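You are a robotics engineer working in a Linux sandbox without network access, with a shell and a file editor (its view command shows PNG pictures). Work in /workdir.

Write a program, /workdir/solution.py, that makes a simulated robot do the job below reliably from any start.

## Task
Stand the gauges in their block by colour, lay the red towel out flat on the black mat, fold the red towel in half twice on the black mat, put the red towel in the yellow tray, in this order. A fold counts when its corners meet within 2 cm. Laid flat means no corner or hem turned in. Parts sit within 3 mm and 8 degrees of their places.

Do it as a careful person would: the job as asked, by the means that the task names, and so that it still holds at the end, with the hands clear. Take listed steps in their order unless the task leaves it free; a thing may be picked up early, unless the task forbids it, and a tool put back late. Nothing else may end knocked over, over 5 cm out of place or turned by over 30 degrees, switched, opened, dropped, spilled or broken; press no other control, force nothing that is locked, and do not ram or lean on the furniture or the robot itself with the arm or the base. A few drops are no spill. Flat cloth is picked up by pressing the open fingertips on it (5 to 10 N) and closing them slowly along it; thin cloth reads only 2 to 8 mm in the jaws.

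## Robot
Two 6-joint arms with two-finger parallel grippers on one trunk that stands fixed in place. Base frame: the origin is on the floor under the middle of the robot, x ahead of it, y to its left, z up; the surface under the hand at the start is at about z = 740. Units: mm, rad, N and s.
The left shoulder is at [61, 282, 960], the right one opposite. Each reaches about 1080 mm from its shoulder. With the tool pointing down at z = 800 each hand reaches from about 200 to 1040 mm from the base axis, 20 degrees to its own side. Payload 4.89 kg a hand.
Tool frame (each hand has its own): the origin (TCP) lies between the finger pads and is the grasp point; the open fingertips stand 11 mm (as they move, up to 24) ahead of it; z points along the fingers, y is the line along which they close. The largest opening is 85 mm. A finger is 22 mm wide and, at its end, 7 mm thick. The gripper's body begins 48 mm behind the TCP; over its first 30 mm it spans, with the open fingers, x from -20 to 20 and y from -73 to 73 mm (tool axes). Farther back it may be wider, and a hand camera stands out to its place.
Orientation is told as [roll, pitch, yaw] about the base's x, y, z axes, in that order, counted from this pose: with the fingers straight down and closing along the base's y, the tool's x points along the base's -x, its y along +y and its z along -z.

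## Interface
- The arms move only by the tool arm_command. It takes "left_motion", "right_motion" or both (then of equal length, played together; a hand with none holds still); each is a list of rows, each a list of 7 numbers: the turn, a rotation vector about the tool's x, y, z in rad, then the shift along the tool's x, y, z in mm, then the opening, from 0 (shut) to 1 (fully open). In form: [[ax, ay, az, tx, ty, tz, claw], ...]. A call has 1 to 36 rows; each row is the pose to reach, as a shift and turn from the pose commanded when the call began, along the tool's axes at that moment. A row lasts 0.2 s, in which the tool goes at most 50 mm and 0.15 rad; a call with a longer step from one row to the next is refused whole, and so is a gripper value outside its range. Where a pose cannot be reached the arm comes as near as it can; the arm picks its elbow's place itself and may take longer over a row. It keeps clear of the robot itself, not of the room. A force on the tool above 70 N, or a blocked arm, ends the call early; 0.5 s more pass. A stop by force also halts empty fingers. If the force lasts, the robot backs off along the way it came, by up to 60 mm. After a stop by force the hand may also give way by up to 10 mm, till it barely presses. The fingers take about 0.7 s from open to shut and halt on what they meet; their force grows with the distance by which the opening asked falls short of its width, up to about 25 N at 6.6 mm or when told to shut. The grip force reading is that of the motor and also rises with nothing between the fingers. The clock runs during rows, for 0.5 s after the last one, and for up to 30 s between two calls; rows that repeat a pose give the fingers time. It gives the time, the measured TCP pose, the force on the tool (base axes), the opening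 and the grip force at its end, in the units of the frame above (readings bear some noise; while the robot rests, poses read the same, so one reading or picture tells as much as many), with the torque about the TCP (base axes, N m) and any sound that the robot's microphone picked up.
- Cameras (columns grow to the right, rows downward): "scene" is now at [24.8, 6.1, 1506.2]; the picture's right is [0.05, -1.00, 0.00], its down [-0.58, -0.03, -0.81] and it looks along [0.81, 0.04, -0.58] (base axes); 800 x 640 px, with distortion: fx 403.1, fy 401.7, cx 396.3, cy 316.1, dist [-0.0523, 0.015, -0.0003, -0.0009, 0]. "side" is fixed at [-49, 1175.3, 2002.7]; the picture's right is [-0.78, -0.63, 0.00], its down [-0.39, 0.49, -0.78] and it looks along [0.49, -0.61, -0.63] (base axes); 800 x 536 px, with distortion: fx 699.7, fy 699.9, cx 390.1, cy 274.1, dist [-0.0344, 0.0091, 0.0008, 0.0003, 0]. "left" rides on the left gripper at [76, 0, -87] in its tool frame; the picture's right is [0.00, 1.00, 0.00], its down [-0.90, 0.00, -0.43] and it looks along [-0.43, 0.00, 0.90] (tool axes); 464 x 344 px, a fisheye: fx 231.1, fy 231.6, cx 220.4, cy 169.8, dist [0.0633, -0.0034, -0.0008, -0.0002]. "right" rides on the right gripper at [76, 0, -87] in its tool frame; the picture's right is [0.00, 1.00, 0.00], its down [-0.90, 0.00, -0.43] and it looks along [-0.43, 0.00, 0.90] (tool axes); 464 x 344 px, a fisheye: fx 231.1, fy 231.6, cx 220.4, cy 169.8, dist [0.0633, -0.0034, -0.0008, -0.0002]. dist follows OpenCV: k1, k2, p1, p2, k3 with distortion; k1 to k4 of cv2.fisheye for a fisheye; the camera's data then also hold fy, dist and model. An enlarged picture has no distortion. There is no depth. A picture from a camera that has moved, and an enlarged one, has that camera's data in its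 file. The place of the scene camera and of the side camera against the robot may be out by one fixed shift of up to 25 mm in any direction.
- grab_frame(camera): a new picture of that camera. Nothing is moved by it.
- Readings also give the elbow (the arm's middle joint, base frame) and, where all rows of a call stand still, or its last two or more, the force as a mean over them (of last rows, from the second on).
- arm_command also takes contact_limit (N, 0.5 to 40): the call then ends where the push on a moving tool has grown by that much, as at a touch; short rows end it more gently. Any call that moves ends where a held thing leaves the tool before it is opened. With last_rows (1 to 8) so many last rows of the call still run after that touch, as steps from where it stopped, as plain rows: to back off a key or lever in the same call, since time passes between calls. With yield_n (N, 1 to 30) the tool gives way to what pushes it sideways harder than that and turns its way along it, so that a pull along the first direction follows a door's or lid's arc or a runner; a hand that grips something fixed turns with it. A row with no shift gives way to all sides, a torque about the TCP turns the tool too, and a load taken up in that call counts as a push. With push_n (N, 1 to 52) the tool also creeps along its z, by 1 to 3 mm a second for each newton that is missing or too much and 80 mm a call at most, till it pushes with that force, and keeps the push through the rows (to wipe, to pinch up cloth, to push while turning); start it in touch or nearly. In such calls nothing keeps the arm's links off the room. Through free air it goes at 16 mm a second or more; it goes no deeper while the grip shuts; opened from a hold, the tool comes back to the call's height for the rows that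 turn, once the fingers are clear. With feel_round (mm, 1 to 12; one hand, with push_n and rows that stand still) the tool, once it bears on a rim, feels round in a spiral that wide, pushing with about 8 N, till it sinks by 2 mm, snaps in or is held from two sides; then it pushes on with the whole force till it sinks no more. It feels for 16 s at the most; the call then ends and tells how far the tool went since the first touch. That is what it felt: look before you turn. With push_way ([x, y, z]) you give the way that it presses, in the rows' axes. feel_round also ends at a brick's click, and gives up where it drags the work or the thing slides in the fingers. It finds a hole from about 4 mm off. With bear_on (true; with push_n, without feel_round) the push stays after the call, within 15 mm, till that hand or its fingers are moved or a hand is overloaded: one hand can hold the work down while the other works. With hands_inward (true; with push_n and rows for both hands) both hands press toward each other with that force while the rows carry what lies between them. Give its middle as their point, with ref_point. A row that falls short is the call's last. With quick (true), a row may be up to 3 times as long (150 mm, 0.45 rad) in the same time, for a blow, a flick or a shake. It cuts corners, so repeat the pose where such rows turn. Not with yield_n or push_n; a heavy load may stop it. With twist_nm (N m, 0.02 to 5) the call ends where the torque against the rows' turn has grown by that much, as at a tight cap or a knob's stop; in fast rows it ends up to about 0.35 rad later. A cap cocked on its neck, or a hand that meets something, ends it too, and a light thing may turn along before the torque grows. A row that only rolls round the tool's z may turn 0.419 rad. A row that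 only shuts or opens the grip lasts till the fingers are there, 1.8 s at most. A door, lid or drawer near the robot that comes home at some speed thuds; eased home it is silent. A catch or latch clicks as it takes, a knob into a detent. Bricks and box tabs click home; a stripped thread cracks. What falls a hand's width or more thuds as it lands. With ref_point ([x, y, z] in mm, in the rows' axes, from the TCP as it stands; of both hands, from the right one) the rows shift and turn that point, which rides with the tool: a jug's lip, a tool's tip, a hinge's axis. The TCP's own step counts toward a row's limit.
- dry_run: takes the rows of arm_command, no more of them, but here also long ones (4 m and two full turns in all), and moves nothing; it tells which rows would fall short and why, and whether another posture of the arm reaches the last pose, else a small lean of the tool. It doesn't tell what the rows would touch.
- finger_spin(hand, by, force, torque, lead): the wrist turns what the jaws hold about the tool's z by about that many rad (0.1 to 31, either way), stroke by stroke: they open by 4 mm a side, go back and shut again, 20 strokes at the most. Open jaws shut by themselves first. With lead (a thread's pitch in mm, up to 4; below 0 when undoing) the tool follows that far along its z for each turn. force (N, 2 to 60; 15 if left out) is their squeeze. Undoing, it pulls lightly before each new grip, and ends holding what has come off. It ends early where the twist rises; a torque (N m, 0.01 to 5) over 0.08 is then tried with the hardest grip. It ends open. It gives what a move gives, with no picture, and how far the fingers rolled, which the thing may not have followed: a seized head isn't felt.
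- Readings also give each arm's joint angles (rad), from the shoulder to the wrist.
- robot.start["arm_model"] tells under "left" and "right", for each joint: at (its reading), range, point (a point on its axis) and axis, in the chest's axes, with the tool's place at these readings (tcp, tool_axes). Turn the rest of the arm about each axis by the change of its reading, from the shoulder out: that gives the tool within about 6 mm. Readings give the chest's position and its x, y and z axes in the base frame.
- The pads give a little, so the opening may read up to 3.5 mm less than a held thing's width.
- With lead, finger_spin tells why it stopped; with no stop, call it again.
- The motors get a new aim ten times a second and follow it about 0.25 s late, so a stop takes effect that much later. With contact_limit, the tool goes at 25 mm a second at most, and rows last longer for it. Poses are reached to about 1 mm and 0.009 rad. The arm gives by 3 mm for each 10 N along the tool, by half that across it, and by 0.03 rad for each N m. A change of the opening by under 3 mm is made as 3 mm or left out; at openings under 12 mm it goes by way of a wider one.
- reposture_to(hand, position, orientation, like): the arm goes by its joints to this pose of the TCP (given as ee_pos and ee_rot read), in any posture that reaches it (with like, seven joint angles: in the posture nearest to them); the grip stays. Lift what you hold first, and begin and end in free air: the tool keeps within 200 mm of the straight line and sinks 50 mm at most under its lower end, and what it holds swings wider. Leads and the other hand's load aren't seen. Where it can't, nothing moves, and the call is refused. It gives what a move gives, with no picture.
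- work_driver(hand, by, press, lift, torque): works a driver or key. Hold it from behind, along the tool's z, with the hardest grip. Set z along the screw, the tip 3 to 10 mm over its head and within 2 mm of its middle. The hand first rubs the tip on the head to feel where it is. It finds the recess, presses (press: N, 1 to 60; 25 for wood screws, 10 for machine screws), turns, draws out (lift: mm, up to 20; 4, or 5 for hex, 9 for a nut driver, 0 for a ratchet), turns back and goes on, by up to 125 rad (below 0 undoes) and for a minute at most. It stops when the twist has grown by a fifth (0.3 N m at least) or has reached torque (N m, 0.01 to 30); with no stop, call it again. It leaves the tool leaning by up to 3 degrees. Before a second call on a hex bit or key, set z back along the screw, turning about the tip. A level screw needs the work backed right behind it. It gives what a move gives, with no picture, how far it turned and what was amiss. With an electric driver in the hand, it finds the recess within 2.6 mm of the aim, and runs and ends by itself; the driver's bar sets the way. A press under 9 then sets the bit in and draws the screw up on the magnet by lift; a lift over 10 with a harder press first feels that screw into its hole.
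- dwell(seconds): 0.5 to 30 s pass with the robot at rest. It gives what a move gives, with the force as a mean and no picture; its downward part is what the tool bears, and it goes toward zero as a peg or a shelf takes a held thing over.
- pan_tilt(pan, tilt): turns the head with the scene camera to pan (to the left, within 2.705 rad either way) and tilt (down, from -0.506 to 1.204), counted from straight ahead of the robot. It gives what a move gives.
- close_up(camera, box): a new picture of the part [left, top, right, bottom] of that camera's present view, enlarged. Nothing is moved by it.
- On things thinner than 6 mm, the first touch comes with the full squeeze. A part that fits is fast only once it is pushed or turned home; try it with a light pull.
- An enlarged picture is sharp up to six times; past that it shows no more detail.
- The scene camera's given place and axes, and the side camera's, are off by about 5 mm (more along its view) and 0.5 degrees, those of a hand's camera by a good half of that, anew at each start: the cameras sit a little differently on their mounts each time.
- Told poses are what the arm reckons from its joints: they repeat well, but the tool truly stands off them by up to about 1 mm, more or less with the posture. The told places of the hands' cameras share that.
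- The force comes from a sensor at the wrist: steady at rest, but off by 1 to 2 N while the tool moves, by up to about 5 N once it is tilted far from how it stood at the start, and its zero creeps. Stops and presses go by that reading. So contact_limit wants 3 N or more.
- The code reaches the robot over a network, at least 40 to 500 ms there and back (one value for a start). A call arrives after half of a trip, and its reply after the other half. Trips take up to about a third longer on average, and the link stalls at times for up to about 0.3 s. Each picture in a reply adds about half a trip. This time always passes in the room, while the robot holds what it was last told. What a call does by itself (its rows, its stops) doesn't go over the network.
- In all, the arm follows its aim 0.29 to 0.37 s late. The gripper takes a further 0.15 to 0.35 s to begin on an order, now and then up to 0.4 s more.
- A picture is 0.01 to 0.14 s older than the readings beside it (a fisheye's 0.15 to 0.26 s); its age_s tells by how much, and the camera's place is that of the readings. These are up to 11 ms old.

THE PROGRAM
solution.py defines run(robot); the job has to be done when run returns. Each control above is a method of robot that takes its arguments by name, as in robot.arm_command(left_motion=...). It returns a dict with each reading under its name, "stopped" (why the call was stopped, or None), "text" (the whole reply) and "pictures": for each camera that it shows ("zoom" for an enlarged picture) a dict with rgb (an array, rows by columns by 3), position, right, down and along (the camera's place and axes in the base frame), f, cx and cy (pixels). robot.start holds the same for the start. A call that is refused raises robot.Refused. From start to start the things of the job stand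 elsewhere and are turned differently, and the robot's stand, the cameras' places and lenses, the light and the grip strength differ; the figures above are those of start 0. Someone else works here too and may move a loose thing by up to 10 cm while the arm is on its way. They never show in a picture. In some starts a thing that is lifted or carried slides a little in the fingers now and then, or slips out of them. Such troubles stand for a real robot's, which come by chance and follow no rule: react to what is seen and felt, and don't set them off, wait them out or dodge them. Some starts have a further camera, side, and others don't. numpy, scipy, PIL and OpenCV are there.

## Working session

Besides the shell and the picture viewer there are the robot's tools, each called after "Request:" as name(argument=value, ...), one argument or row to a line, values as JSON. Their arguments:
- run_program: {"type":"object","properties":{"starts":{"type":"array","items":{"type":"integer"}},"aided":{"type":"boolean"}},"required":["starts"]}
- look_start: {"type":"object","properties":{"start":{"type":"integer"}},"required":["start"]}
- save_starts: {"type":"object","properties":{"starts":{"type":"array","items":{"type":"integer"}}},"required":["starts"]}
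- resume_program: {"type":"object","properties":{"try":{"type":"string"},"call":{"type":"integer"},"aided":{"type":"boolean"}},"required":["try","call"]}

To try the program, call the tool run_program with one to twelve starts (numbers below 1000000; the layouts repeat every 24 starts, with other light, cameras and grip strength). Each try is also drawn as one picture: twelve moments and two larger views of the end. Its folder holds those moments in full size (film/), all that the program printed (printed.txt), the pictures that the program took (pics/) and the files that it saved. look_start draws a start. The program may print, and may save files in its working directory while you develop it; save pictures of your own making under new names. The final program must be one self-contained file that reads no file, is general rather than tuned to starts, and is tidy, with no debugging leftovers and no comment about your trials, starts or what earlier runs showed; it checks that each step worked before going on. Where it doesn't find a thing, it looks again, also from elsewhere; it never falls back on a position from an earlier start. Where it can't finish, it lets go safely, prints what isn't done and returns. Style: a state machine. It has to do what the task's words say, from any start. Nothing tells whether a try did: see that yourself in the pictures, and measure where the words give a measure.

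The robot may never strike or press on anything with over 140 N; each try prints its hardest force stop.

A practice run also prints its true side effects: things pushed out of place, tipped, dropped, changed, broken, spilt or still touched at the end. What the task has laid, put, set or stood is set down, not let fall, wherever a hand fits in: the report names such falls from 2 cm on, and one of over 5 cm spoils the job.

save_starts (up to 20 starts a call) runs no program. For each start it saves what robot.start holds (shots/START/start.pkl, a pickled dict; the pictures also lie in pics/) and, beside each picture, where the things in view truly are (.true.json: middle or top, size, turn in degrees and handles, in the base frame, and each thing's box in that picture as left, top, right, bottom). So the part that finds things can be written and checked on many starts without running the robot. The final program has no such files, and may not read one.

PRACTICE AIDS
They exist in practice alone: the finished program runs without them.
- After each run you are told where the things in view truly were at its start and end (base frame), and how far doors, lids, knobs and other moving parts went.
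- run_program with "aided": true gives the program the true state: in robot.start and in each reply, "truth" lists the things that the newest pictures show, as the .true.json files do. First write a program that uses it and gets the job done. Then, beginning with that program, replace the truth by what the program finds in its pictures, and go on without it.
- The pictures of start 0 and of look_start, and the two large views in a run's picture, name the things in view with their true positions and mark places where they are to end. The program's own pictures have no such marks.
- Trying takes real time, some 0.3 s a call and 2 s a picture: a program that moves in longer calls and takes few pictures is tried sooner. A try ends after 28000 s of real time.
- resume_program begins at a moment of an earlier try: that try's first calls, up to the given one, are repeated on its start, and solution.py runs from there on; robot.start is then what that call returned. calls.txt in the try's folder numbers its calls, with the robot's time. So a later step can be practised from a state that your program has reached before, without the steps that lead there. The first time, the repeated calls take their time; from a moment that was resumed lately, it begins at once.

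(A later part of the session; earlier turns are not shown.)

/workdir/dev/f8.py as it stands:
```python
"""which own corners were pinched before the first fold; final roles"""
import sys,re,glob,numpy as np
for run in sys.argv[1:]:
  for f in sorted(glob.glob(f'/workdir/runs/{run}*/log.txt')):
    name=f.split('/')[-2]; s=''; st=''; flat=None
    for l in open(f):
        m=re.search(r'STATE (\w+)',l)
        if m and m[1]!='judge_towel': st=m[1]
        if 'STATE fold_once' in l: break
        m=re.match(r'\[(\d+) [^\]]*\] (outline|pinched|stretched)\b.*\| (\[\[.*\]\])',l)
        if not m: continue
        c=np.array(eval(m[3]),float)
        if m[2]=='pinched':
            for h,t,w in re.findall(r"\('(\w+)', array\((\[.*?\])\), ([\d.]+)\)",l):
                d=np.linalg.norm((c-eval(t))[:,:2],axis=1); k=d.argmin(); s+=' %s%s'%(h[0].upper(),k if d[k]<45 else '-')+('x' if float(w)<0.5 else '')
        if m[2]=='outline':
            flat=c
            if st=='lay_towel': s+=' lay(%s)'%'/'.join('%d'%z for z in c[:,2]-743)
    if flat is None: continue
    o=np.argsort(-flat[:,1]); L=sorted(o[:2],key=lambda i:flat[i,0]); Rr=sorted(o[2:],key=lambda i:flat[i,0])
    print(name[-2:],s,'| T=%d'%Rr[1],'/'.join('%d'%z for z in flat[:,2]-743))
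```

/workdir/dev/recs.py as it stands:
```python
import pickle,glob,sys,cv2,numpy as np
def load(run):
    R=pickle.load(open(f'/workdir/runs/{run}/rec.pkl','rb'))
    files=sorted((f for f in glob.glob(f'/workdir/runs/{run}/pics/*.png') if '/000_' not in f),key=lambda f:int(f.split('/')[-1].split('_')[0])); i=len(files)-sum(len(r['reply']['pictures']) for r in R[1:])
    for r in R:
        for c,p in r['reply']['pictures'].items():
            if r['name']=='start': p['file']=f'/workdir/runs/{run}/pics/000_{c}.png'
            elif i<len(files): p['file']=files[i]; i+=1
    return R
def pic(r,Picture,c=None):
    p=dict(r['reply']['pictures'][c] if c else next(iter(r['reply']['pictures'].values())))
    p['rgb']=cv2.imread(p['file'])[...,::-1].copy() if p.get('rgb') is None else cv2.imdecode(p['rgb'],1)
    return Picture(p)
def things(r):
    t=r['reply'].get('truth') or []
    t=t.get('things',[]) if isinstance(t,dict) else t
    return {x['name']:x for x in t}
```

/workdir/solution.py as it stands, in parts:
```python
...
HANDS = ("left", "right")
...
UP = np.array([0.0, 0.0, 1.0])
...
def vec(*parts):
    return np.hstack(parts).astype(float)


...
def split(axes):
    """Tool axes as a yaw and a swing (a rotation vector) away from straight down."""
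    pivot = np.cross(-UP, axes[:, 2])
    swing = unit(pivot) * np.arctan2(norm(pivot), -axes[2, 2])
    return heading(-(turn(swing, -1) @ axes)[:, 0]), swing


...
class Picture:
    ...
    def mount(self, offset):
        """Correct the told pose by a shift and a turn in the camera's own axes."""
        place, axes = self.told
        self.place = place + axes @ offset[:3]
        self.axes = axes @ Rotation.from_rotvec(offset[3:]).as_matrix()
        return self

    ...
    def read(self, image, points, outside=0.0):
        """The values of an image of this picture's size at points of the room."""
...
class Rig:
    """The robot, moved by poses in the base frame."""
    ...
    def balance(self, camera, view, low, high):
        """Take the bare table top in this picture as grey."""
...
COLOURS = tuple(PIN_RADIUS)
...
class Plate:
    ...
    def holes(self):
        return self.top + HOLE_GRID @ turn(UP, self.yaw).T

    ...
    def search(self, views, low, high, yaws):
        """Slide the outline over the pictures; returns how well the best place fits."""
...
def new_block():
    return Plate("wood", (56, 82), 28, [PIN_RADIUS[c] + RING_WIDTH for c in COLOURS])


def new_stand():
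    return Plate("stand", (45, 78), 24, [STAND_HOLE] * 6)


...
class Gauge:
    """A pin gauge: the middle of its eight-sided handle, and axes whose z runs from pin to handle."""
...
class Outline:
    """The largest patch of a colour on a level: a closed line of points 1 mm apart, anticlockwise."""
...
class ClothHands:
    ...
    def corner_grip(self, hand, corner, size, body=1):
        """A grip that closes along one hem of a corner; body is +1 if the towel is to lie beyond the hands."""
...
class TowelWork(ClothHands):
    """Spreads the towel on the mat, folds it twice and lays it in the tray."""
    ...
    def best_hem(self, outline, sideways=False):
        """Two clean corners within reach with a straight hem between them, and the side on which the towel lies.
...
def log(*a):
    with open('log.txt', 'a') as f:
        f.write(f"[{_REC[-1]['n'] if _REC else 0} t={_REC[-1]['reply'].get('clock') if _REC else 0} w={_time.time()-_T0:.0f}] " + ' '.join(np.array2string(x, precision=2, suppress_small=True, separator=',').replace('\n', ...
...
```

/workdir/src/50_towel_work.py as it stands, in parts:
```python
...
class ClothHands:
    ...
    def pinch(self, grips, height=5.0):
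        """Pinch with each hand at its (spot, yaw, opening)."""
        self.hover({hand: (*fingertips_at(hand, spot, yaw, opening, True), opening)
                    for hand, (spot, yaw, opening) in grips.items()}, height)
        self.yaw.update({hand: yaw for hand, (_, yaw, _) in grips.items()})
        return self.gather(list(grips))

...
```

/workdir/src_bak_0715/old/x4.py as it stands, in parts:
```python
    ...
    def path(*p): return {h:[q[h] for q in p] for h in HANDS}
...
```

```bash
cd /workdir; cat > dev/sw.py <<'E'
import sys,re,glob; sys.path[:0]=['dev','.']
from recs import *
import solution as S
from solution import *
S.log=lambda *a:None; S.tnote=lambda:''
for f in sorted(glob.glob('runs/046_*/log.txt')):
    name=f.split('/')[1]; R=load(name); txt=open(f).read()
    n=int(re.search(r'\[(\d+) [^\]]*\] STATE fold_once',txt)[1])
    s=np.array(eval(re.search(r'seat (\[[^\]]*\])',txt)[1]))/[1,1,1,57,57,57]
    top=np.array(eval(re.search(r'block (\[[^\]]*\])',txt)[1]))
    v=pic(R[n],Picture).mount(s); my=top[1]-340
    rig=Rig.__new__(Rig); rig.white={'left':np.full(3,140.)}; rig.balance('left',v,(600,my-300),(1100,my+300))
    o=Outline(v,'towel',(600,my-255),(1100,my+255))
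    W=TowelWork(None); W.edge=600; b=new_block(); b.top=top; W.obstacles={'block':b}
    st=new_stand(); st.top=vec(780,top[1],764); W.obstacles['stand']=st
    for i,c in enumerate(COLOURS): W.obstacles[c]=Gauge(c,b.holes()[i]+UP*20,UP)
    h=W.best_hem(o,True)
    print(name,round(my),h and (h[1],h[0][0].place.round(),h[0][1].place.round(),[np.degrees(W.corner_grip(k,c,0,h[1])[1]).round() for k,c in zip(HANDS,h[0])]))
E
python3 dev/sw.py
```

```text
046_start79 30 (1, array([1000.,  195.,  743.]), array([670., 196., 743.]), [np.float64(-0.0), np.float64(-0.0)])
046_start81 29 (1, array([982., 196., 743.]), array([656., 190., 743.]), [np.float64(-179.0), np.float64(1.0)])
046_start83 130 (1, array([1001.,  289.,  743.]), array([672., 299., 743.]), [np.float64(-92.0), np.float64(-2.0)])
046_start84 -21 (1, array([985., 144., 743.]), array([655., 115., 743.]), [np.float64(-175.0), np.float64(5.0)])
046_start85 -20 (1, array([1001.,  143.,  743.]), array([673., 130., 743.]), [np.float64(-178.0), np.float64(2.0)])
046_start86 -70 (1, array([993., 102., 743.]), array([662.,  80., 743.]), [np.float64(-176.0), np.float64(4.0)])
046_start87 29 (1, array([982., 195., 743.]), array([655., 178., 743.]), [np.float64(-177.0), np.float64(3.0)])
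046_start88 29 (1, array([998., 197., 743.]), array([670., 195., 743.]), [np.float64(0.0), np.float64(0.0)])
046_start89 30 (1, array([1029.,  192.,  743.]), array([696., 221., 743.]), [np.float64(-5.0), np.float64(-5.0)])
046_start90 79 (1, array([990., 240., 743.]), array([661., 260., 743.]), [np.float64(-94.0), np.float64(-4.0)])
046_start91 79 (1, array([983., 245., 743.]), array([665., 240., 743.]), [np.float64(-89.0), np.float64(1.0)])
046_start92 29 (1, array([973., 194., 743.]), array([645., 183., 743.]), [np.float64(-178.0), np.float64(2.0)])
```

Request:
run_program(
  starts=[79,84,85,86,94,95,96,97,98,99,100,101],
  aided=true,
)

```text
start 79: the program ran to its end; ended at 1229 s after 438 calls; force stops 0; side effects: none; picture: runs/047_start79/film.png
truly, at the start (base frame, mm): red pin gauge middle [711.0, 364.0, 750.0], turned 174.0 degrees; orange pin gauge middle [839.0, 288.0, 770.0], turned 34.0 degrees; yellow pin gauge middle [774.0, 264.0, 770.0], turned -54.0 degrees; green pin gauge middle [895.0, 516.0, 770.0], turned 132.0 degrees; blue pin gauge middle [852.0, 533.0, 770.0], turned -100.0 degrees; black pin gauge middle [853.0, 439.0, 770.0], turned 87.0 degrees; red towel middle [723.0, -347.0, 758.0], its own corners [[727.0, -388.0, 744.0], [746.0, -439.0, 763.0], [731.0, -414.0, 763.0], [697.0, -238.0, 741.0]], 28% lying open; black mat top [850.0, 30.0, 742.0], turned -90.0 degrees; towel tray top [1066.0, -339.0, 744.0], turned -85.0 degrees; grey drip stand middle [780.0, 370.0, 752.0], turned -90.0 degrees
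truly, at the end (base frame, mm): red pin gauge middle [948.0, 420.0, 779.0], turned -60.0 degrees; orange pin gauge middle [948.0, 369.0, 779.0], turned 38.0 degrees; yellow pin gauge middle [947.0, 319.0, 779.0], turned -32.0 degrees; green pin gauge middle [893.0, 420.0, 779.0], turned 120.0 degrees; blue pin gauge middle [893.0, 369.0, 779.0], turned -121.0 degrees; black pin gauge middle [894.0, 320.0, 779.0], turned 84.0 degrees; red towel middle [842.0, 16.0, 744.0], its own corners [[696.0, -89.0, 745.0], [1007.0, -129.0, 749.0], [986.0, 191.0, 747.0], [664.0, 156.0, 743.0]], 92% lying open; black mat top [850.0, 30.0, 742.0], turned -90.0 degrees; towel tray top [1066.0, -339.0, 744.0], turned -85.0 degrees
Stopped, since the towel has taken too long. Not done: the towel has not been laid out flat; the towel is not folded twice; the towel is not in the tray.

start 84: the program ran to its end; ended at 574 s after 242 calls; force stops 0; side effects: none; picture: runs/047_start84/film.png
truly, at the start (base frame, mm): red pin gauge middle [720.0, 352.0, 750.0], turned -171.0 degrees; orange pin gauge middle [835.0, 232.0, 770.0], turned -93.0 degrees; yellow pin gauge middle [740.0, 226.0, 770.0], turned 31.0 degrees; green pin gauge middle [889.0, 414.0, 770.0], turned 106.0 degrees; blue pin gauge middle [641.0, 282.0, 770.0], turned 36.0 degrees; black pin gauge middle [844.0, 316.0, 770.0], turned -160.0 degrees; red towel middle [731.0, -421.0, 760.0], its own corners [[736.0, -445.0, 741.0], [773.0, -498.0, 754.0], [716.0, -472.0, 770.0], [645.0, -348.0, 741.0]], 22% lying open; black mat top [850.0, -20.0, 742.0], turned -90.0 degrees; towel tray top [1034.0, -405.0, 744.0], turned -86.0 degrees; grey drip stand middle [780.0, 320.0, 752.0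], turned -90.0 degrees
truly, at the end (base frame, mm): red pin gauge middle [947.0, 369.0, 779.0], turned 83.0 degrees; orange pin gauge middle [948.0, 320.0, 779.0], turned -83.0 degrees; yellow pin gauge middle [947.0, 269.0, 779.0], turned 29.0 degrees; green pin gauge middle [893.0, 369.0, 779.0], turned 106.0 degrees; blue pin gauge middle [893.0, 319.0, 779.0], turned 18.0 degrees; black pin gauge middle [893.0, 269.0, 779.0], turned -151.0 degrees; red towel middle [1026.0, -406.0, 749.0], its own corners [[949.0, -331.0, 755.0], [950.0, -328.0, 745.0], [952.0, -328.0, 747.0], [947.0, -329.0, 750.0]], 25% lying open; black mat top [850.0, -20.0, 742.0], turned -90.0 degrees; towel tray top [1034.0, -405.0, 744.0], turned -86.0 degrees

start 85: the program ran to its end; ended at 672 s after 260 calls; force stops 0; side effects: none; picture: runs/047_start85/film.png
truly, at the start (base frame, mm): red pin gauge middle [665.0, 309.0, 750.0], turned -160.0 degrees; orange pin gauge middle [807.0, 270.0, 774.0], turned -90.0 degrees; yellow pin gauge middle [822.0, 217.0, 770.0], turned -104.0 degrees; green pin gauge middle [871.0, 444.0, 770.0], turned 13.0 degrees; blue pin gauge middle [699.0, 385.0, 751.0], turned -87.0 degrees; black pin gauge middle [851.0, 347.0, 770.0], turned -146.0 degrees; red towel middle [751.0, -390.0, 759.0], its own corners [[748.0, -426.0, 741.0], [770.0, -482.0, 761.0], [744.0, -448.0, 767.0], [736.0, -293.0, 741.0]], 24% lying open; black mat top [850.0, -20.0, 742.0], turned -90.0 degrees; towel tray top [1049.0, -409.0, 744.0], turned -83.0 degrees; grey drip stand middle [780.0, 320.0, 752.0], turned -90.0 degrees
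truly, at the end (base frame, mm): red pin gauge middle [948.0, 370.0, 779.0], turned 89.0 degrees; orange pin gauge middle [947.0, 320.0, 779.0], turned -70.0 degrees; yellow pin gauge middle [948.0, 270.0, 779.0], turned -106.0 degrees; green pin gauge middle [893.0, 370.0, 779.0], turned 8.0 degrees; blue pin gauge middle [893.0, 320.0, 779.0], turned -52.0 degrees; black pin gauge middle [894.0, 270.0, 779.0], turned -156.0 degrees; red towel middle [1048.0, -410.0, 749.0], its own corners [[973.0, -330.0, 751.0], [971.0, -330.0, 752.0], [974.0, -333.0, 760.0], [974.0, -333.0, 748.0]], 24% lying open; black mat top [850.0, -20.0, 742.0], turned -90.0 degrees; towel tray top [1049.0, -409.0, 744.0], turned -83.0 degrees

start 86: the program ran to its end; ended at 686 s after 278 calls; force stops 0; side effects: none; picture: runs/047_start86/film.png
truly, at the start (base frame, mm): red pin gauge middle [717.0, 318.0, 750.0], turned -177.0 degrees; orange pin gauge middle [807.0, 220.0, 774.0], turned -90.0 degrees; yellow pin gauge middle [670.0, 206.0, 770.0], turned -164.0 degrees; green pin gauge middle [848.0, 299.0, 770.0], turned -2.0 degrees; blue pin gauge middle [670.0, 351.0, 770.0], turned -129.0 degrees; black pin gauge middle [847.0, 239.0, 770.0], turned 3.0 degrees; red towel middle [739.0, -459.0, 759.0], its own corners [[736.0, -489.0, 741.0], [766.0, -545.0, 762.0], [738.0, -514.0, 766.0], [676.0, -359.0, 741.0]], 24% lying open; black mat top [850.0, -70.0, 742.0], turned -90.0 degrees; towel tray top [1039.0, -463.0, 744.0], turned -86.0 degrees; grey drip stand middle [780.0, 270.0, 752.0], turned -90.0 degrees
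truly, at the end (base frame, mm): red pin gauge middle [947.0, 319.0, 779.0], turned 79.0 degrees; orange pin gauge middle [947.0, 269.0, 779.0], turned -71.0 degrees; yellow pin gauge middle [947.0, 219.0, 779.0], turned -151.0 degrees; green pin gauge middle [893.0, 320.0, 779.0], turned -3.0 degrees; blue pin gauge middle [893.0, 270.0, 779.0], turned -113.0 degrees; black pin gauge middle [893.0, 220.0, 779.0], turned 11.0 degrees; red towel middle [1042.0, -449.0, 750.0], its own corners [[975.0, -359.0, 745.0], [979.0, -368.0, 750.0], [992.0, -354.0, 749.0], [973.0, -364.0, 746.0]], 25% lying open; black mat top [850.0, -70.0, 742.0], turned -90.0 degrees; towel tray top [1039.0, -463.0, 744.0], turned -86.0 degrees

start 94: the program ran to its end; ended at 712 s after 260 calls; force stops 0; side effects: none; picture: runs/047_start94/film.png
truly, at the start (base frame, mm): red pin gauge middle [716.0, 361.0, 750.0], turned -164.0 degrees; orange pin gauge middle [840.0, 319.0, 774.0], turned -90.0 degrees; yellow pin gauge middle [738.0, 278.0, 770.0], turned 155.0 degrees; green pin gauge middle [840.0, 419.0, 774.0], turned -90.0 degrees; blue pin gauge middle [863.0, 491.0, 770.0], turned -4.0 degrees; black pin gauge middle [840.0, 369.0, 774.0], turned -90.0 degrees; red towel middle [737.0, -334.0, 761.0], its own corners [[725.0, -372.0, 741.0], [768.0, -419.0, 764.0], [785.0, -398.0, 760.0], [668.0, -281.0, 755.0]], 23% lying open; black mat top [850.0, 30.0, 742.0], turned -90.0 degrees; towel tray top [1048.0, -356.0, 744.0], turned -69.0 degrees
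truly, at the end (base frame, mm): red pin gauge middle [947.0, 420.0, 779.0], turned 89.0 degrees; orange pin gauge middle [948.0, 370.0, 779.0], turned -109.0 degrees; yellow pin gauge middle [947.0, 319.0, 779.0], turned 155.0 degrees; green pin gauge middle [893.0, 419.0, 779.0], turned -86.0 degrees; blue pin gauge middle [893.0, 370.0, 779.0], turned -11.0 degrees; black pin gauge middle [893.0, 320.0, 779.0], turned -68.0 degrees; red towel middle [1044.0, -362.0, 750.0], its own corners [[951.0, -308.0, 753.0], [954.0, -302.0, 745.0], [954.0, -305.0, 749.0], [949.0, -307.0, 752.0]], 24% lying open; black mat top [850.0, 30.0, 742.0], turned -90.0 degrees; towel tray top [1048.0, -356.0, 744.0], turned -69.0 degrees

start 95: the program ran to its end; ended at 721 s after 274 calls; force stops 0; side effects: none; picture: runs/047_start95/film.png
truly, at the start (base frame, mm): red pin gauge middle [697.0, 430.0, 750.0], turned -162.0 degrees; orange pin gauge middle [807.0, 320.0, 774.0], turned -90.0 degrees; yellow pin gauge middle [662.0, 305.0, 770.0], turned 8.0 degrees; green pin gauge middle [846.0, 481.0, 770.0], turned 123.0 degrees; blue pin gauge middle [788.0, 509.0, 770.0], turned -142.0 degrees; black pin gauge middle [844.0, 373.0, 770.0], turned -134.0 degrees; red towel middle [705.0, -336.0, 758.0], its own corners [[702.0, -371.0, 741.0], [709.0, -428.0, 752.0], [688.0, -401.0, 765.0], [666.0, -216.0, 741.0]], 25% lying open; black mat top [850.0, 30.0, 742.0], turned -90.0 degrees; towel tray top [1059.0, -357.0, 744.0], turned -102.0 degrees; grey drip stand middle [780.0, 370.0, 752.0], turned -90.0 degrees
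truly, at the end (base frame, mm): red pin gauge middle [947.0, 419.0, 779.0], turned 99.0 degrees; orange pin gauge middle [947.0, 370.0, 779.0], turned -79.0 degrees; yellow pin gauge middle [947.0, 319.0, 779.0], turned 28.0 degrees; green pin gauge middle [894.0, 419.0, 779.0], turned 112.0 degrees; blue pin gauge middle [893.0, 370.0, 779.0], turned -139.0 degrees; black pin gauge middle [893.0, 320.0, 779.0], turned -117.0 degrees; red towel middle [1052.0, -347.0, 748.0], its own corners [[999.0, -256.0, 758.0], [1000.0, -249.0, 745.0], [998.0, -252.0, 751.0], [1001.0, -251.0, 751.0]], 26% lying open; black mat top [850.0, 30.0, 742.0], turned -90.0 degrees; towel tray top [1059.0, -357.0, 744.0], turned -102.0 degrees

start 96: the program ran to its end; ended at 1069 s after 380 calls; force stops 2, the hardest at 89 N; side effects: none; picture: runs/047_start96/film.png
truly, at the start (base frame, mm): red pin gauge middle [699.0, 373.0, 751.0], turned -89.0 degrees; orange pin gauge middle [831.0, 287.0, 751.0], turned 4.0 degrees; yellow pin gauge middle [700.0, 322.0, 770.0], turned -101.0 degrees; green pin gauge middle [691.0, 480.0, 770.0], turned 111.0 degrees; blue pin gauge middle [637.0, 313.0, 770.0], turned -44.0 degrees; black pin gauge middle [809.0, 382.0, 774.0], turned -92.0 degrees; red towel middle [695.0, -354.0, 760.0], its own corners [[702.0, -393.0, 743.0], [715.0, -438.0, 763.0], [728.0, -441.0, 770.0], [660.0, -225.0, 741.0]], 26% lying open; black mat top [850.0, 30.0, 742.0], turned -90.0 degrees; towel tray top [999.0, -385.0, 744.0], turned -90.0 degrees; grey drip stand middle [782.0, 383.0, 752.0], turned -92.0 degrees
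truly, at the end (base frame, mm): red pin gauge middle [948.0, 419.0, 779.0], turned 163.0 degrees; orange pin gauge middle [947.0, 369.0, 779.0], turned 154.0 degrees; yellow pin gauge middle [947.0, 319.0, 779.0], turned -118.0 degrees; green pin gauge middle [893.0, 419.0, 779.0], turned 97.0 degrees; blue pin gauge middle [893.0, 369.0, 779.0], turned -56.0 degrees; black pin gauge middle [893.0, 319.0, 779.0], turned -92.0 degrees; red towel middle [1003.0, -385.0, 750.0], its own corners [[947.0, -294.0, 750.0], [939.0, -312.0, 754.0], [935.0, -291.0, 747.0], [931.0, -301.0, 746.0]], 26% lying open; black mat top [850.0, 30.0, 742.0], turned -90.0 degrees; towel tray top [999.0, -385.0, 744.0], turned -90.0 degrees; grey drip stand middle [782.0, 383.0, 752.0], turned -92.0 degrees

start 97: the program ran to its end; ended at 754 s after 290 calls; force stops 0; side effects: none; picture: runs/047_start97/film.png
truly, at the start (base frame, mm): red pin gauge middle [679.0, 311.0, 750.0], turned 57.0 degrees; orange pin gauge middle [760.0, 227.0, 770.0], turned -8.0 degrees; yellow pin gauge middle [680.0, 235.0, 770.0], turned -94.0 degrees; green pin gauge middle [792.0, 433.0, 770.0], turned -177.0 degrees; blue pin gauge middle [802.0, 470.0, 770.0], turned -1.0 degrees; black pin gauge middle [850.0, 340.0, 767.0], turned -28.0 degrees; red towel middle [732.0, -362.0, 758.0], its own corners [[721.0, -381.0, 741.0], [746.0, -447.0, 758.0], [783.0, -449.0, 744.0], [714.0, -268.0, 741.0]], 23% lying open; black mat top [850.0, -20.0, 742.0], turned -90.0 degrees; towel tray top [1087.0, -376.0, 744.0], turned -88.0 degrees; grey drip stand middle [780.0, 320.0, 752.0], turned -90.0 degrees
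truly, at the end (base frame, mm): red pin gauge middle [948.0, 370.0, 779.0], turned 84.0 degrees; orange pin gauge middle [948.0, 320.0, 779.0], turned 33.0 degrees; yellow pin gauge middle [948.0, 270.0, 779.0], turned -80.0 degrees; green pin gauge middle [893.0, 370.0, 779.0], turned 112.0 degrees; blue pin gauge middle [893.0, 320.0, 779.0], turned 16.0 degrees; black pin gauge middle [893.0, 270.0, 779.0], turned -24.0 degrees; red towel middle [1077.0, -370.0, 750.0], its own corners [[1010.0, -281.0, 745.0], [1010.0, -283.0, 751.0], [1018.0, -278.0, 751.0], [1013.0, -289.0, 751.0]], 24% lying open; black mat top [850.0, -20.0, 742.0], turned -90.0 degrees; towel tray top [1087.0, -376.0, 744.0], turned -88.0 degrees

start 98: the program ran to its end; ended at 859 s after 305 calls; force stops 0; side effects: none; picture: runs/047_start98/film.png
truly, at the start (base frame, mm): red pin gauge middle [686.0, 348.0, 750.0], turned -44.0 degrees; orange pin gauge middle [807.0, 320.0, 774.0], turned -90.0 degrees; yellow pin gauge middle [757.0, 279.0, 770.0], turned 15.0 degrees; green pin gauge middle [681.0, 460.0, 770.0], turned -6.0 degrees; blue pin gauge middle [682.0, 415.0, 770.0], turned -71.0 degrees; black pin gauge middle [847.0, 391.0, 770.0], turned -146.0 degrees; red towel middle [748.0, -345.0, 761.0], its own corners [[740.0, -364.0, 741.0], [728.0, -433.0, 759.0], [718.0, -407.0, 773.0], [702.0, -234.0, 741.0]], 23% lying open; black mat top [850.0, 30.0, 742.0], turned -90.0 degrees; towel tray top [1053.0, -366.0, 744.0], turned -70.0 degrees; grey drip stand middle [780.0, 370.0, 752.0], turned -90.0 degrees
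truly, at the end (base frame, mm): red pin gauge middle [947.0, 419.0, 779.0], turned -77.0 degrees; orange pin gauge middle [948.0, 370.0, 779.0], turned -69.0 degrees; yellow pin gauge middle [948.0, 319.0, 779.0], turned 29.0 degrees; green pin gauge middle [893.0, 420.0, 779.0], turned -25.0 degrees; blue pin gauge middle [893.0, 369.0, 779.0], turned -19.0 degrees; black pin gauge middle [894.0, 320.0, 779.0], turned -148.0 degrees; red towel middle [1052.0, -369.0, 750.0], its own corners [[967.0, -302.0, 751.0], [970.0, -310.0, 752.0], [964.0, -305.0, 745.0], [964.0, -304.0, 747.0]], 24% lying open; black mat top [850.0, 30.0, 742.0], turned -90.0 degrees; towel tray top [1053.0, -366.0, 744.0], turned -70.0 degrees

start 99: the program ran to its end; ended at 632 s after 244 calls; force stops 0; side effects: none; picture: runs/047_start99/film.png
truly, at the start (base frame, mm): red pin gauge middle [753.0, 470.0, 774.0], turned -90.0 degrees; orange pin gauge middle [821.0, 352.0, 752.0], turned -179.0 degrees; yellow pin gauge middle [676.0, 418.0, 770.0], turned 39.0 degrees; green pin gauge middle [732.0, 562.0, 770.0], turned 15.0 degrees; blue pin gauge middle [743.0, 612.0, 770.0], turned 159.0 degrees; black pin gauge middle [851.0, 530.0, 770.0], turned 60.0 degrees; red towel middle [720.0, -260.0, 763.0], its own corners [[699.0, -278.0, 741.0], [706.0, -336.0, 759.0], [710.0, -346.0, 751.0], [692.0, -154.0, 741.0]], 22% lying open; black mat top [850.0, 130.0, 742.0], turned -90.0 degrees; towel tray top [1079.0, -261.0, 744.0], turned -59.0 degrees; grey drip stand middle [780.0, 470.0, 752.0], turned -90.0 degrees
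truly, at the end (base frame, mm): red pin gauge middle [947.0, 519.0, 779.0], turned -87.0 degrees; orange pin gauge middle [947.0, 469.0, 779.0], turned -82.0 degrees; yellow pin gauge middle [948.0, 420.0, 779.0], turned 17.0 degrees; green pin gauge middle [893.0, 519.0, 779.0], turned 25.0 degrees; blue pin gauge middle [893.0, 469.0, 779.0], turned 156.0 degrees; black pin gauge middle [893.0, 419.0, 779.0], turned 59.0 degrees; red towel middle [1038.0, -254.0, 750.0], its own corners [[948.0, -203.0, 756.0], [935.0, -212.0, 752.0], [936.0, -215.0, 753.0], [942.0, -207.0, 752.0]], 25% lying open; black mat top [850.0, 130.0, 742.0], turned -90.0 degrees; towel tray top [1079.0, -261.0, 744.0], turned -59.0 degrees; grey drip stand middle [780.0, 470.0, 752.0], turned -90.0 degrees

start 100: the program ran to its end; ended at 769 s after 292 calls; force stops 0; side effects: none; picture: runs/047_start100/film.png
truly, at the start (base frame, mm): red pin gauge middle [708.0, 293.0, 750.0], turned -168.0 degrees; orange pin gauge middle [815.0, 250.0, 770.0], turned 21.0 degrees; yellow pin gauge middle [755.0, 257.0, 750.0], turned -9.0 degrees; green pin gauge middle [840.0, 415.0, 774.0], turned -97.0 degrees; blue pin gauge middle [646.0, 269.0, 770.0], turned -178.0 degrees; black pin gauge middle [833.0, 365.0, 774.0], turned -97.0 degrees; red towel middle [716.0, -390.0, 762.0], its own corners [[697.0, -409.0, 741.0], [729.0, -478.0, 747.0], [673.0, -445.0, 771.0], [749.0, -326.0, 741.0]], 20% lying open; black mat top [850.0, -20.0, 742.0], turned -90.0 degrees; towel tray top [1074.0, -411.0, 744.0], turned -82.0 degrees
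truly, at the end (base frame, mm): red pin gauge middle [947.0, 370.0, 779.0], turned 11.0 degrees; orange pin gauge middle [947.0, 320.0, 779.0], turned 40.0 degrees; yellow pin gauge middle [947.0, 269.0, 779.0], turned 8.0 degrees; green pin gauge middle [893.0, 370.0, 779.0], turned -111.0 degrees; blue pin gauge middle [893.0, 320.0, 779.0], turned 171.0 degrees; black pin gauge middle [893.0, 270.0, 779.0], turned -114.0 degrees; red towel middle [1061.0, -414.0, 750.0], its own corners [[983.0, -335.0, 745.0], [986.0, -337.0, 752.0], [986.0, -335.0, 748.0], [984.0, -336.0, 746.0]], 25% lying open; black mat top [850.0, -20.0, 742.0], turned -90.0 degrees; towel tray top [1074.0, -411.0, 744.0], turned -82.0 degrees

start 101: the program ran to its end; ended at 639 s after 245 calls; force stops 0; side effects: none; picture: runs/047_start101/film.png
truly, at the start (base frame, mm): red pin gauge middle [668.0, 370.0, 750.0], turned -73.0 degrees; orange pin gauge middle [832.0, 219.0, 770.0], turned 59.0 degrees; yellow pin gauge middle [712.0, 274.0, 770.0], turned 71.0 degrees; green pin gauge middle [833.0, 441.0, 770.0], turned -51.0 degrees; blue pin gauge middle [639.0, 425.0, 770.0], turned -133.0 degrees; black pin gauge middle [807.0, 320.0, 774.0], turned -90.0 degrees; red towel middle [724.0, -401.0, 760.0], its own corners [[721.0, -420.0, 741.0], [760.0, -488.0, 754.0], [755.0, -486.0, 775.0], [663.0, -297.0, 741.0]], 24% lying open; black mat top [850.0, -20.0, 742.0], turned -90.0 degrees; towel tray top [1055.0, -417.0, 744.0], turned -98.0 degrees; grey drip stand middle [780.0, 320.0, 752.0], turned -90.0 degrees
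truly, at the end (base frame, mm): red pin gauge middle [947.0, 369.0, 779.0], turned 91.0 degrees; orange pin gauge middle [947.0, 319.0, 779.0], turned 65.0 degrees; yellow pin gauge middle [947.0, 269.0, 779.0], turned 68.0 degrees; green pin gauge middle [894.0, 369.0, 779.0], turned -68.0 degrees; blue pin gauge middle [893.0, 320.0, 779.0], turned -114.0 degrees; black pin gauge middle [893.0, 269.0, 779.0], turned -81.0 degrees; red towel middle [1058.0, -415.0, 751.0], its own corners [[1003.0, -320.0, 748.0], [1010.0, -314.0, 748.0], [1010.0, -323.0, 746.0], [1011.0, -322.0, 745.0]], 25% lying open; black mat top [850.0, -20.0, 742.0], turned -90.0 degrees; towel tray top [1055.0, -417.0, 744.0], turned -98.0 degrees
```

```bash
cd /workdir; python3 dev/f3.py 047 | grep -v "at rim" | cut -c1-140; grep -h "\] curl" runs/047_*/log.txt | cut -c1-140; python3 dev/f8.py 047_ | cut -c1-260
```

```text
00 267 flat z [ 0 12  0  4] once L(3-B) [-2 -3  0] R(2-T) [-7  7 22]
     withdrawn   4, -1, 7 |  -1, -6, 3 |  -2, -4, 1 | up-low   3, -1 e 9 
     regrip      5, -3, 6 |   2, -4, 3 |  -1, -4, 1 | up-low   4, -2 e 8 head -70 len 201 w 3.9 lean 0.00
     in tray     3, -2, 6 |   3,  0, 3 |   1, -1, 1 | up-low   2, -1 e 7 head -43 len 197 w 3.6 lean 0.79
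01 220 flat z [0 0 0 8] once L(3-B) [-5 -3  1] R(2-T) [-4 -1  4]
     withdrawn  -3,  2, 5 |  -5,  3, 3 |  -6, -5, 2 | up-low  -1,  5 e 8 
     regrip     -6, -2, 4 |  -1,  5, 3 |  -2, -3, 1 | up-low  -2,  3 e 8 head -63 len 192 w 3.6 lean 0.00
     in tray    -8,  0, 4 |  -3,  8, 3 |  -1, -1, 1 | up-low  -6,  5 e10 head -61 len 193 w 3.6 lean 0.60
84 217 flat z [3 0 0 2] once L(3-B) [-3  0  1] R(2-T) [-7  3  1]
     withdrawn  -3,  2, 8 |  -7, -2, 5 |  -2, -2, 1 | up-low  -4,  1 e 8 
     regrip     -3,  0, 9 |  -4, -1, 5 |   0,  0, 2 | up-low  -4,  0 e 9 head -66 len 202 w 3.5 lean 0.00
     in tray    -1, -3,10 |  -3, -1, 5 |   2,  0, 2 | up-low  -3, -2 e10 head -44 len 201 w 3.5 lean 0.56
85 235 flat z [7 4 0 0] once L(3-B) [-15   6  -1] R(2-T) [-10   8   7]
     withdrawn  -8,  6,12 | -16, -1, 0 | -14,  4,-1 | up-low  -5,  1 e16 
     regrip      2,  5,10 |  -5, -1, 2 |  -2,  3, 3 | up-low   0,  0 e12 head -68 len 195 w 4.3 lean 0.00
     in tray     0,  3,11 |  -3,  3, 4 |   0,  3, 2 | up-low  -1,  2 e11 head -44 len 197 w 4.1 lean 0.64
86 253 flat z [0 0 0 0] once L(3-B) [-5 -7  0] R(2-T) [ 7 -8  7]
     withdrawn   0, -2, 6 |   9,  5, 3 |  -4, -7, 0 | up-low   6,  5 e18 
     regrip      1, -5, 6 |  10,  6, 4 |  -4, -7, 1 | up-low   8,  4 e19 head -66 len 206 w 2.4 lean 0.00
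     in tray     5, -8, 6 |  16,  6, 4 |  -1, -5, 1 | up-low  11,  2 e21 head -53 len 205 w 2.4 lean 0.64
94 235 flat z [0 0 0 8] once L(3-B) [-10   0   4] R(2-T) [-7  3 -3]
     withdrawn  -6,  1,10 | -13, -3, 9 |  -9, -3, 3 | up-low  -5,  0 e15 
     regrip     -2, -1, 9 |  -7, -3, 9 |  -3, -2, 5 | up-low  -3, -1 e12 head -66 len 200 w 3.1 lean 0.00
     in tray    -5, -5, 8 |  -7, -3, 7 |  -1, -3, 4 | up-low  -6, -3 e10 head -30 len 198 w 3.1 lean 0.72
95 249 flat z [ 5  7  0 11] once L(3-B) [-7  1  5] R(2-T) [-5 -3 12]
     withdrawn  -1,  1,18 |  -5,  2, 4 | -10,  0, 3 | up-low   2,  1 e18 
     regrip      1,  1,18 |  -2,  3, 6 |  -7,  1, 6 | up-low   3,  2 e18 head -67 len 203 w 3.1 lean 0.00
     in tray     1, -7,13 |   1, -2, 6 |  -1, -3, 6 | up-low   2, -3 e14 head -58 len 207 w 2.8 lean 0.60
96 355 flat z [1 1 0 0] once L(3-B) [-7 -9 -3] R(2-T) [ -3 -10   7]
     withdrawn  -3,-15,10 |  -4, -4, 7 |  -7,-10,-2 | up-low   0, -4 e18 
     regrip     -5,-23, 6 |  -1, -4, 3 |  -5, -9, 0 | up-low   0, -9 e23 head -68 len 198 w 3.1 lean 0.00
     in tray     7,-20, 8 |  12, -1, 4 |  -2,-11, 0 | up-low  10, -5 e22 head -52 len 197 w 3.1 lean 0.36
97 265 flat z [0 6 8 5] once L(3-B) [-2 -5 10] R(2-T) [-4  2  2]
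     withdrawn   8,  6, 6 |   2,  2, 6 |  -3, -3, 5 | up-low   7,  6 e14 
     regrip      8, -1, 5 |   5,  2, 4 |  -2, -4, 3 | up-low   7,  2 e10 head -67 len 200 w 4.3 lean 0.00
     in tray     4, -9, 6 |   8,  4, 6 |   0, -2, 5 | up-low   6, -1 e13 head -53 len 198 w 4.0 lean 0.80
98 280 flat z [0 0 1 6] once L(3-B) [-8 -2  6] R(2-T) [-5 -4  1]
     withdrawn  -2, -4,11 |  -5, -1,10 |  -6, -3, 2 | up-low   0, -1 e11 
     regrip      3, -5, 6 |   1,  1, 5 |  -2, -1, 1 | up-low   3, -2 e 8 head -68 len 199 w 4.0 lean 0.00
     in tray     5, -7, 7 |   4,  2, 6 |   0,  0, 2 | up-low   4, -2 e11 head -34 len 195 w 4.0 lean 0.76
99 219 flat z [0 0 0 0] once L(3-B) [5 3 0] R(2-T) [-6  5  0]
     withdrawn  -5,  0, 0 | -10, -4,-1 |   5,  2, 1 | up-low -10, -3 e16 
     regrip     -4, -3, 1 |  -8, -4,-1 |   7,  2, 1 | up-low -10, -4 e16 head -66 len 202 w 2.7 lean 0.00
     in tray    -9, -4, 2 |  -9, -1, 1 |   7,  2, 4 | up-low -12, -3 e17 head -24 len 200 w 2.7 lean 0.80
[258 t=None w=1486] curl 2.04 | [[1000,139,747],[1013,-181,743],[688,-191,755],[674,128,743]] 1.0
[211 t=None w=1145] curl 2.26 | [[995,-185,743],[670,-158,743],[703,164,743],[1025,134,751]] 1.0
[208 t=None w=949] curl 4.28 | [[995,-180,746],[991,141,745],[665,138,743],[668,-187,743]] 1.0
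[226 t=None w=1252] curl 4.84 | [[659,94,743],[712,-219,747],[1034,-174,750],[978,144,743]] 0.99
[244 t=None w=1349] curl 2.19 | [[999,91,743],[1000,-231,743],[672,-234,743],[672,94,743]] 1.0
[226 t=None w=1277] curl 2.74 | [[992,-136,743],[999,186,751],[676,197,743],[664,-127,743]] 1.0
[240 t=None w=1391] curl 2.39 | [[970,-122,748],[999,196,754],[676,225,743],[646,-95,750]] 1.0
[346 t=None w=2201] curl 2.46 | [[649,-133,744],[976,-135,744],[986,189,743],[659,195,743]] 1.0
[256 t=None w=1547] curl 2.24 | [[1012,136,748],[687,138,751],[686,-182,749],[1009,-183,743]] 0.99
[271 t=None w=1638] curl 0.93 | [[657,-120,743],[980,-111,743],[976,205,749],[660,205,744]] 0.99
[210 t=None w=1145] curl 1.55 | [[694,328,743],[648,9,743],[967,-32,743],[1017,288,743]] 1.0
00  R3 R1 R2 L- L3 lay(8/7/9/2) | T=1 4/0/12/0
01  R3 R1 L- L2 lay(0/8/-2/10) | T=0 0/0/0/8
79  R- R2 L0 L1 lay(3/0/2/6) L0 R1 lay(-2/-2/6/0) L3 R2 lay(2/0/0/0) R0 L- L1 lay(1/6/2/14) L2 R3 lay(4/6/0/15) R0 L- L3 lay(4/9/2/0) | T=1 2/6/4/0
84  R3 L- L2 lay(4/3/0/0) | T=0 3/2/0/0
85  R3 R1 L- L0 lay(7/0/6/0) | T=2 0/4/7/0
86  R3 R1 R2 L3 lay(0/0/0/0) L0 R1 lay(0/0/0/0) | T=1 0/0/0/0
94  R- R0x R0 R3 L- L2 lay(0/8/0/0) | T=0 0/8/0/0
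95  R3 R1 R3 L0 L2x L2 lay(5/11/1/-2) | T=0 5/11/0/7
96  R3 L- L2 lay(1/1/0/0) L1 R2 lay(0/0/0/3) lay(0/0/0/3) R0 R2 R0 L- L3 lay(0/0/0/8) L2 R1 lay(6/0/0/0) | T=1 1/1/0/0
97  R2 R0 R2 L0 L1 lay(8/0/26/0) | T=3 5/8/6/0
98  R3 R1 R3 L- L2 lay(0/0/2/4) L2x R1x L2 R1 lay(0/0/0/3) | T=1 0/0/6/1
99  R3 R1 L- L0 lay(0/0/0/0) | T=2 0/0/0/0
```

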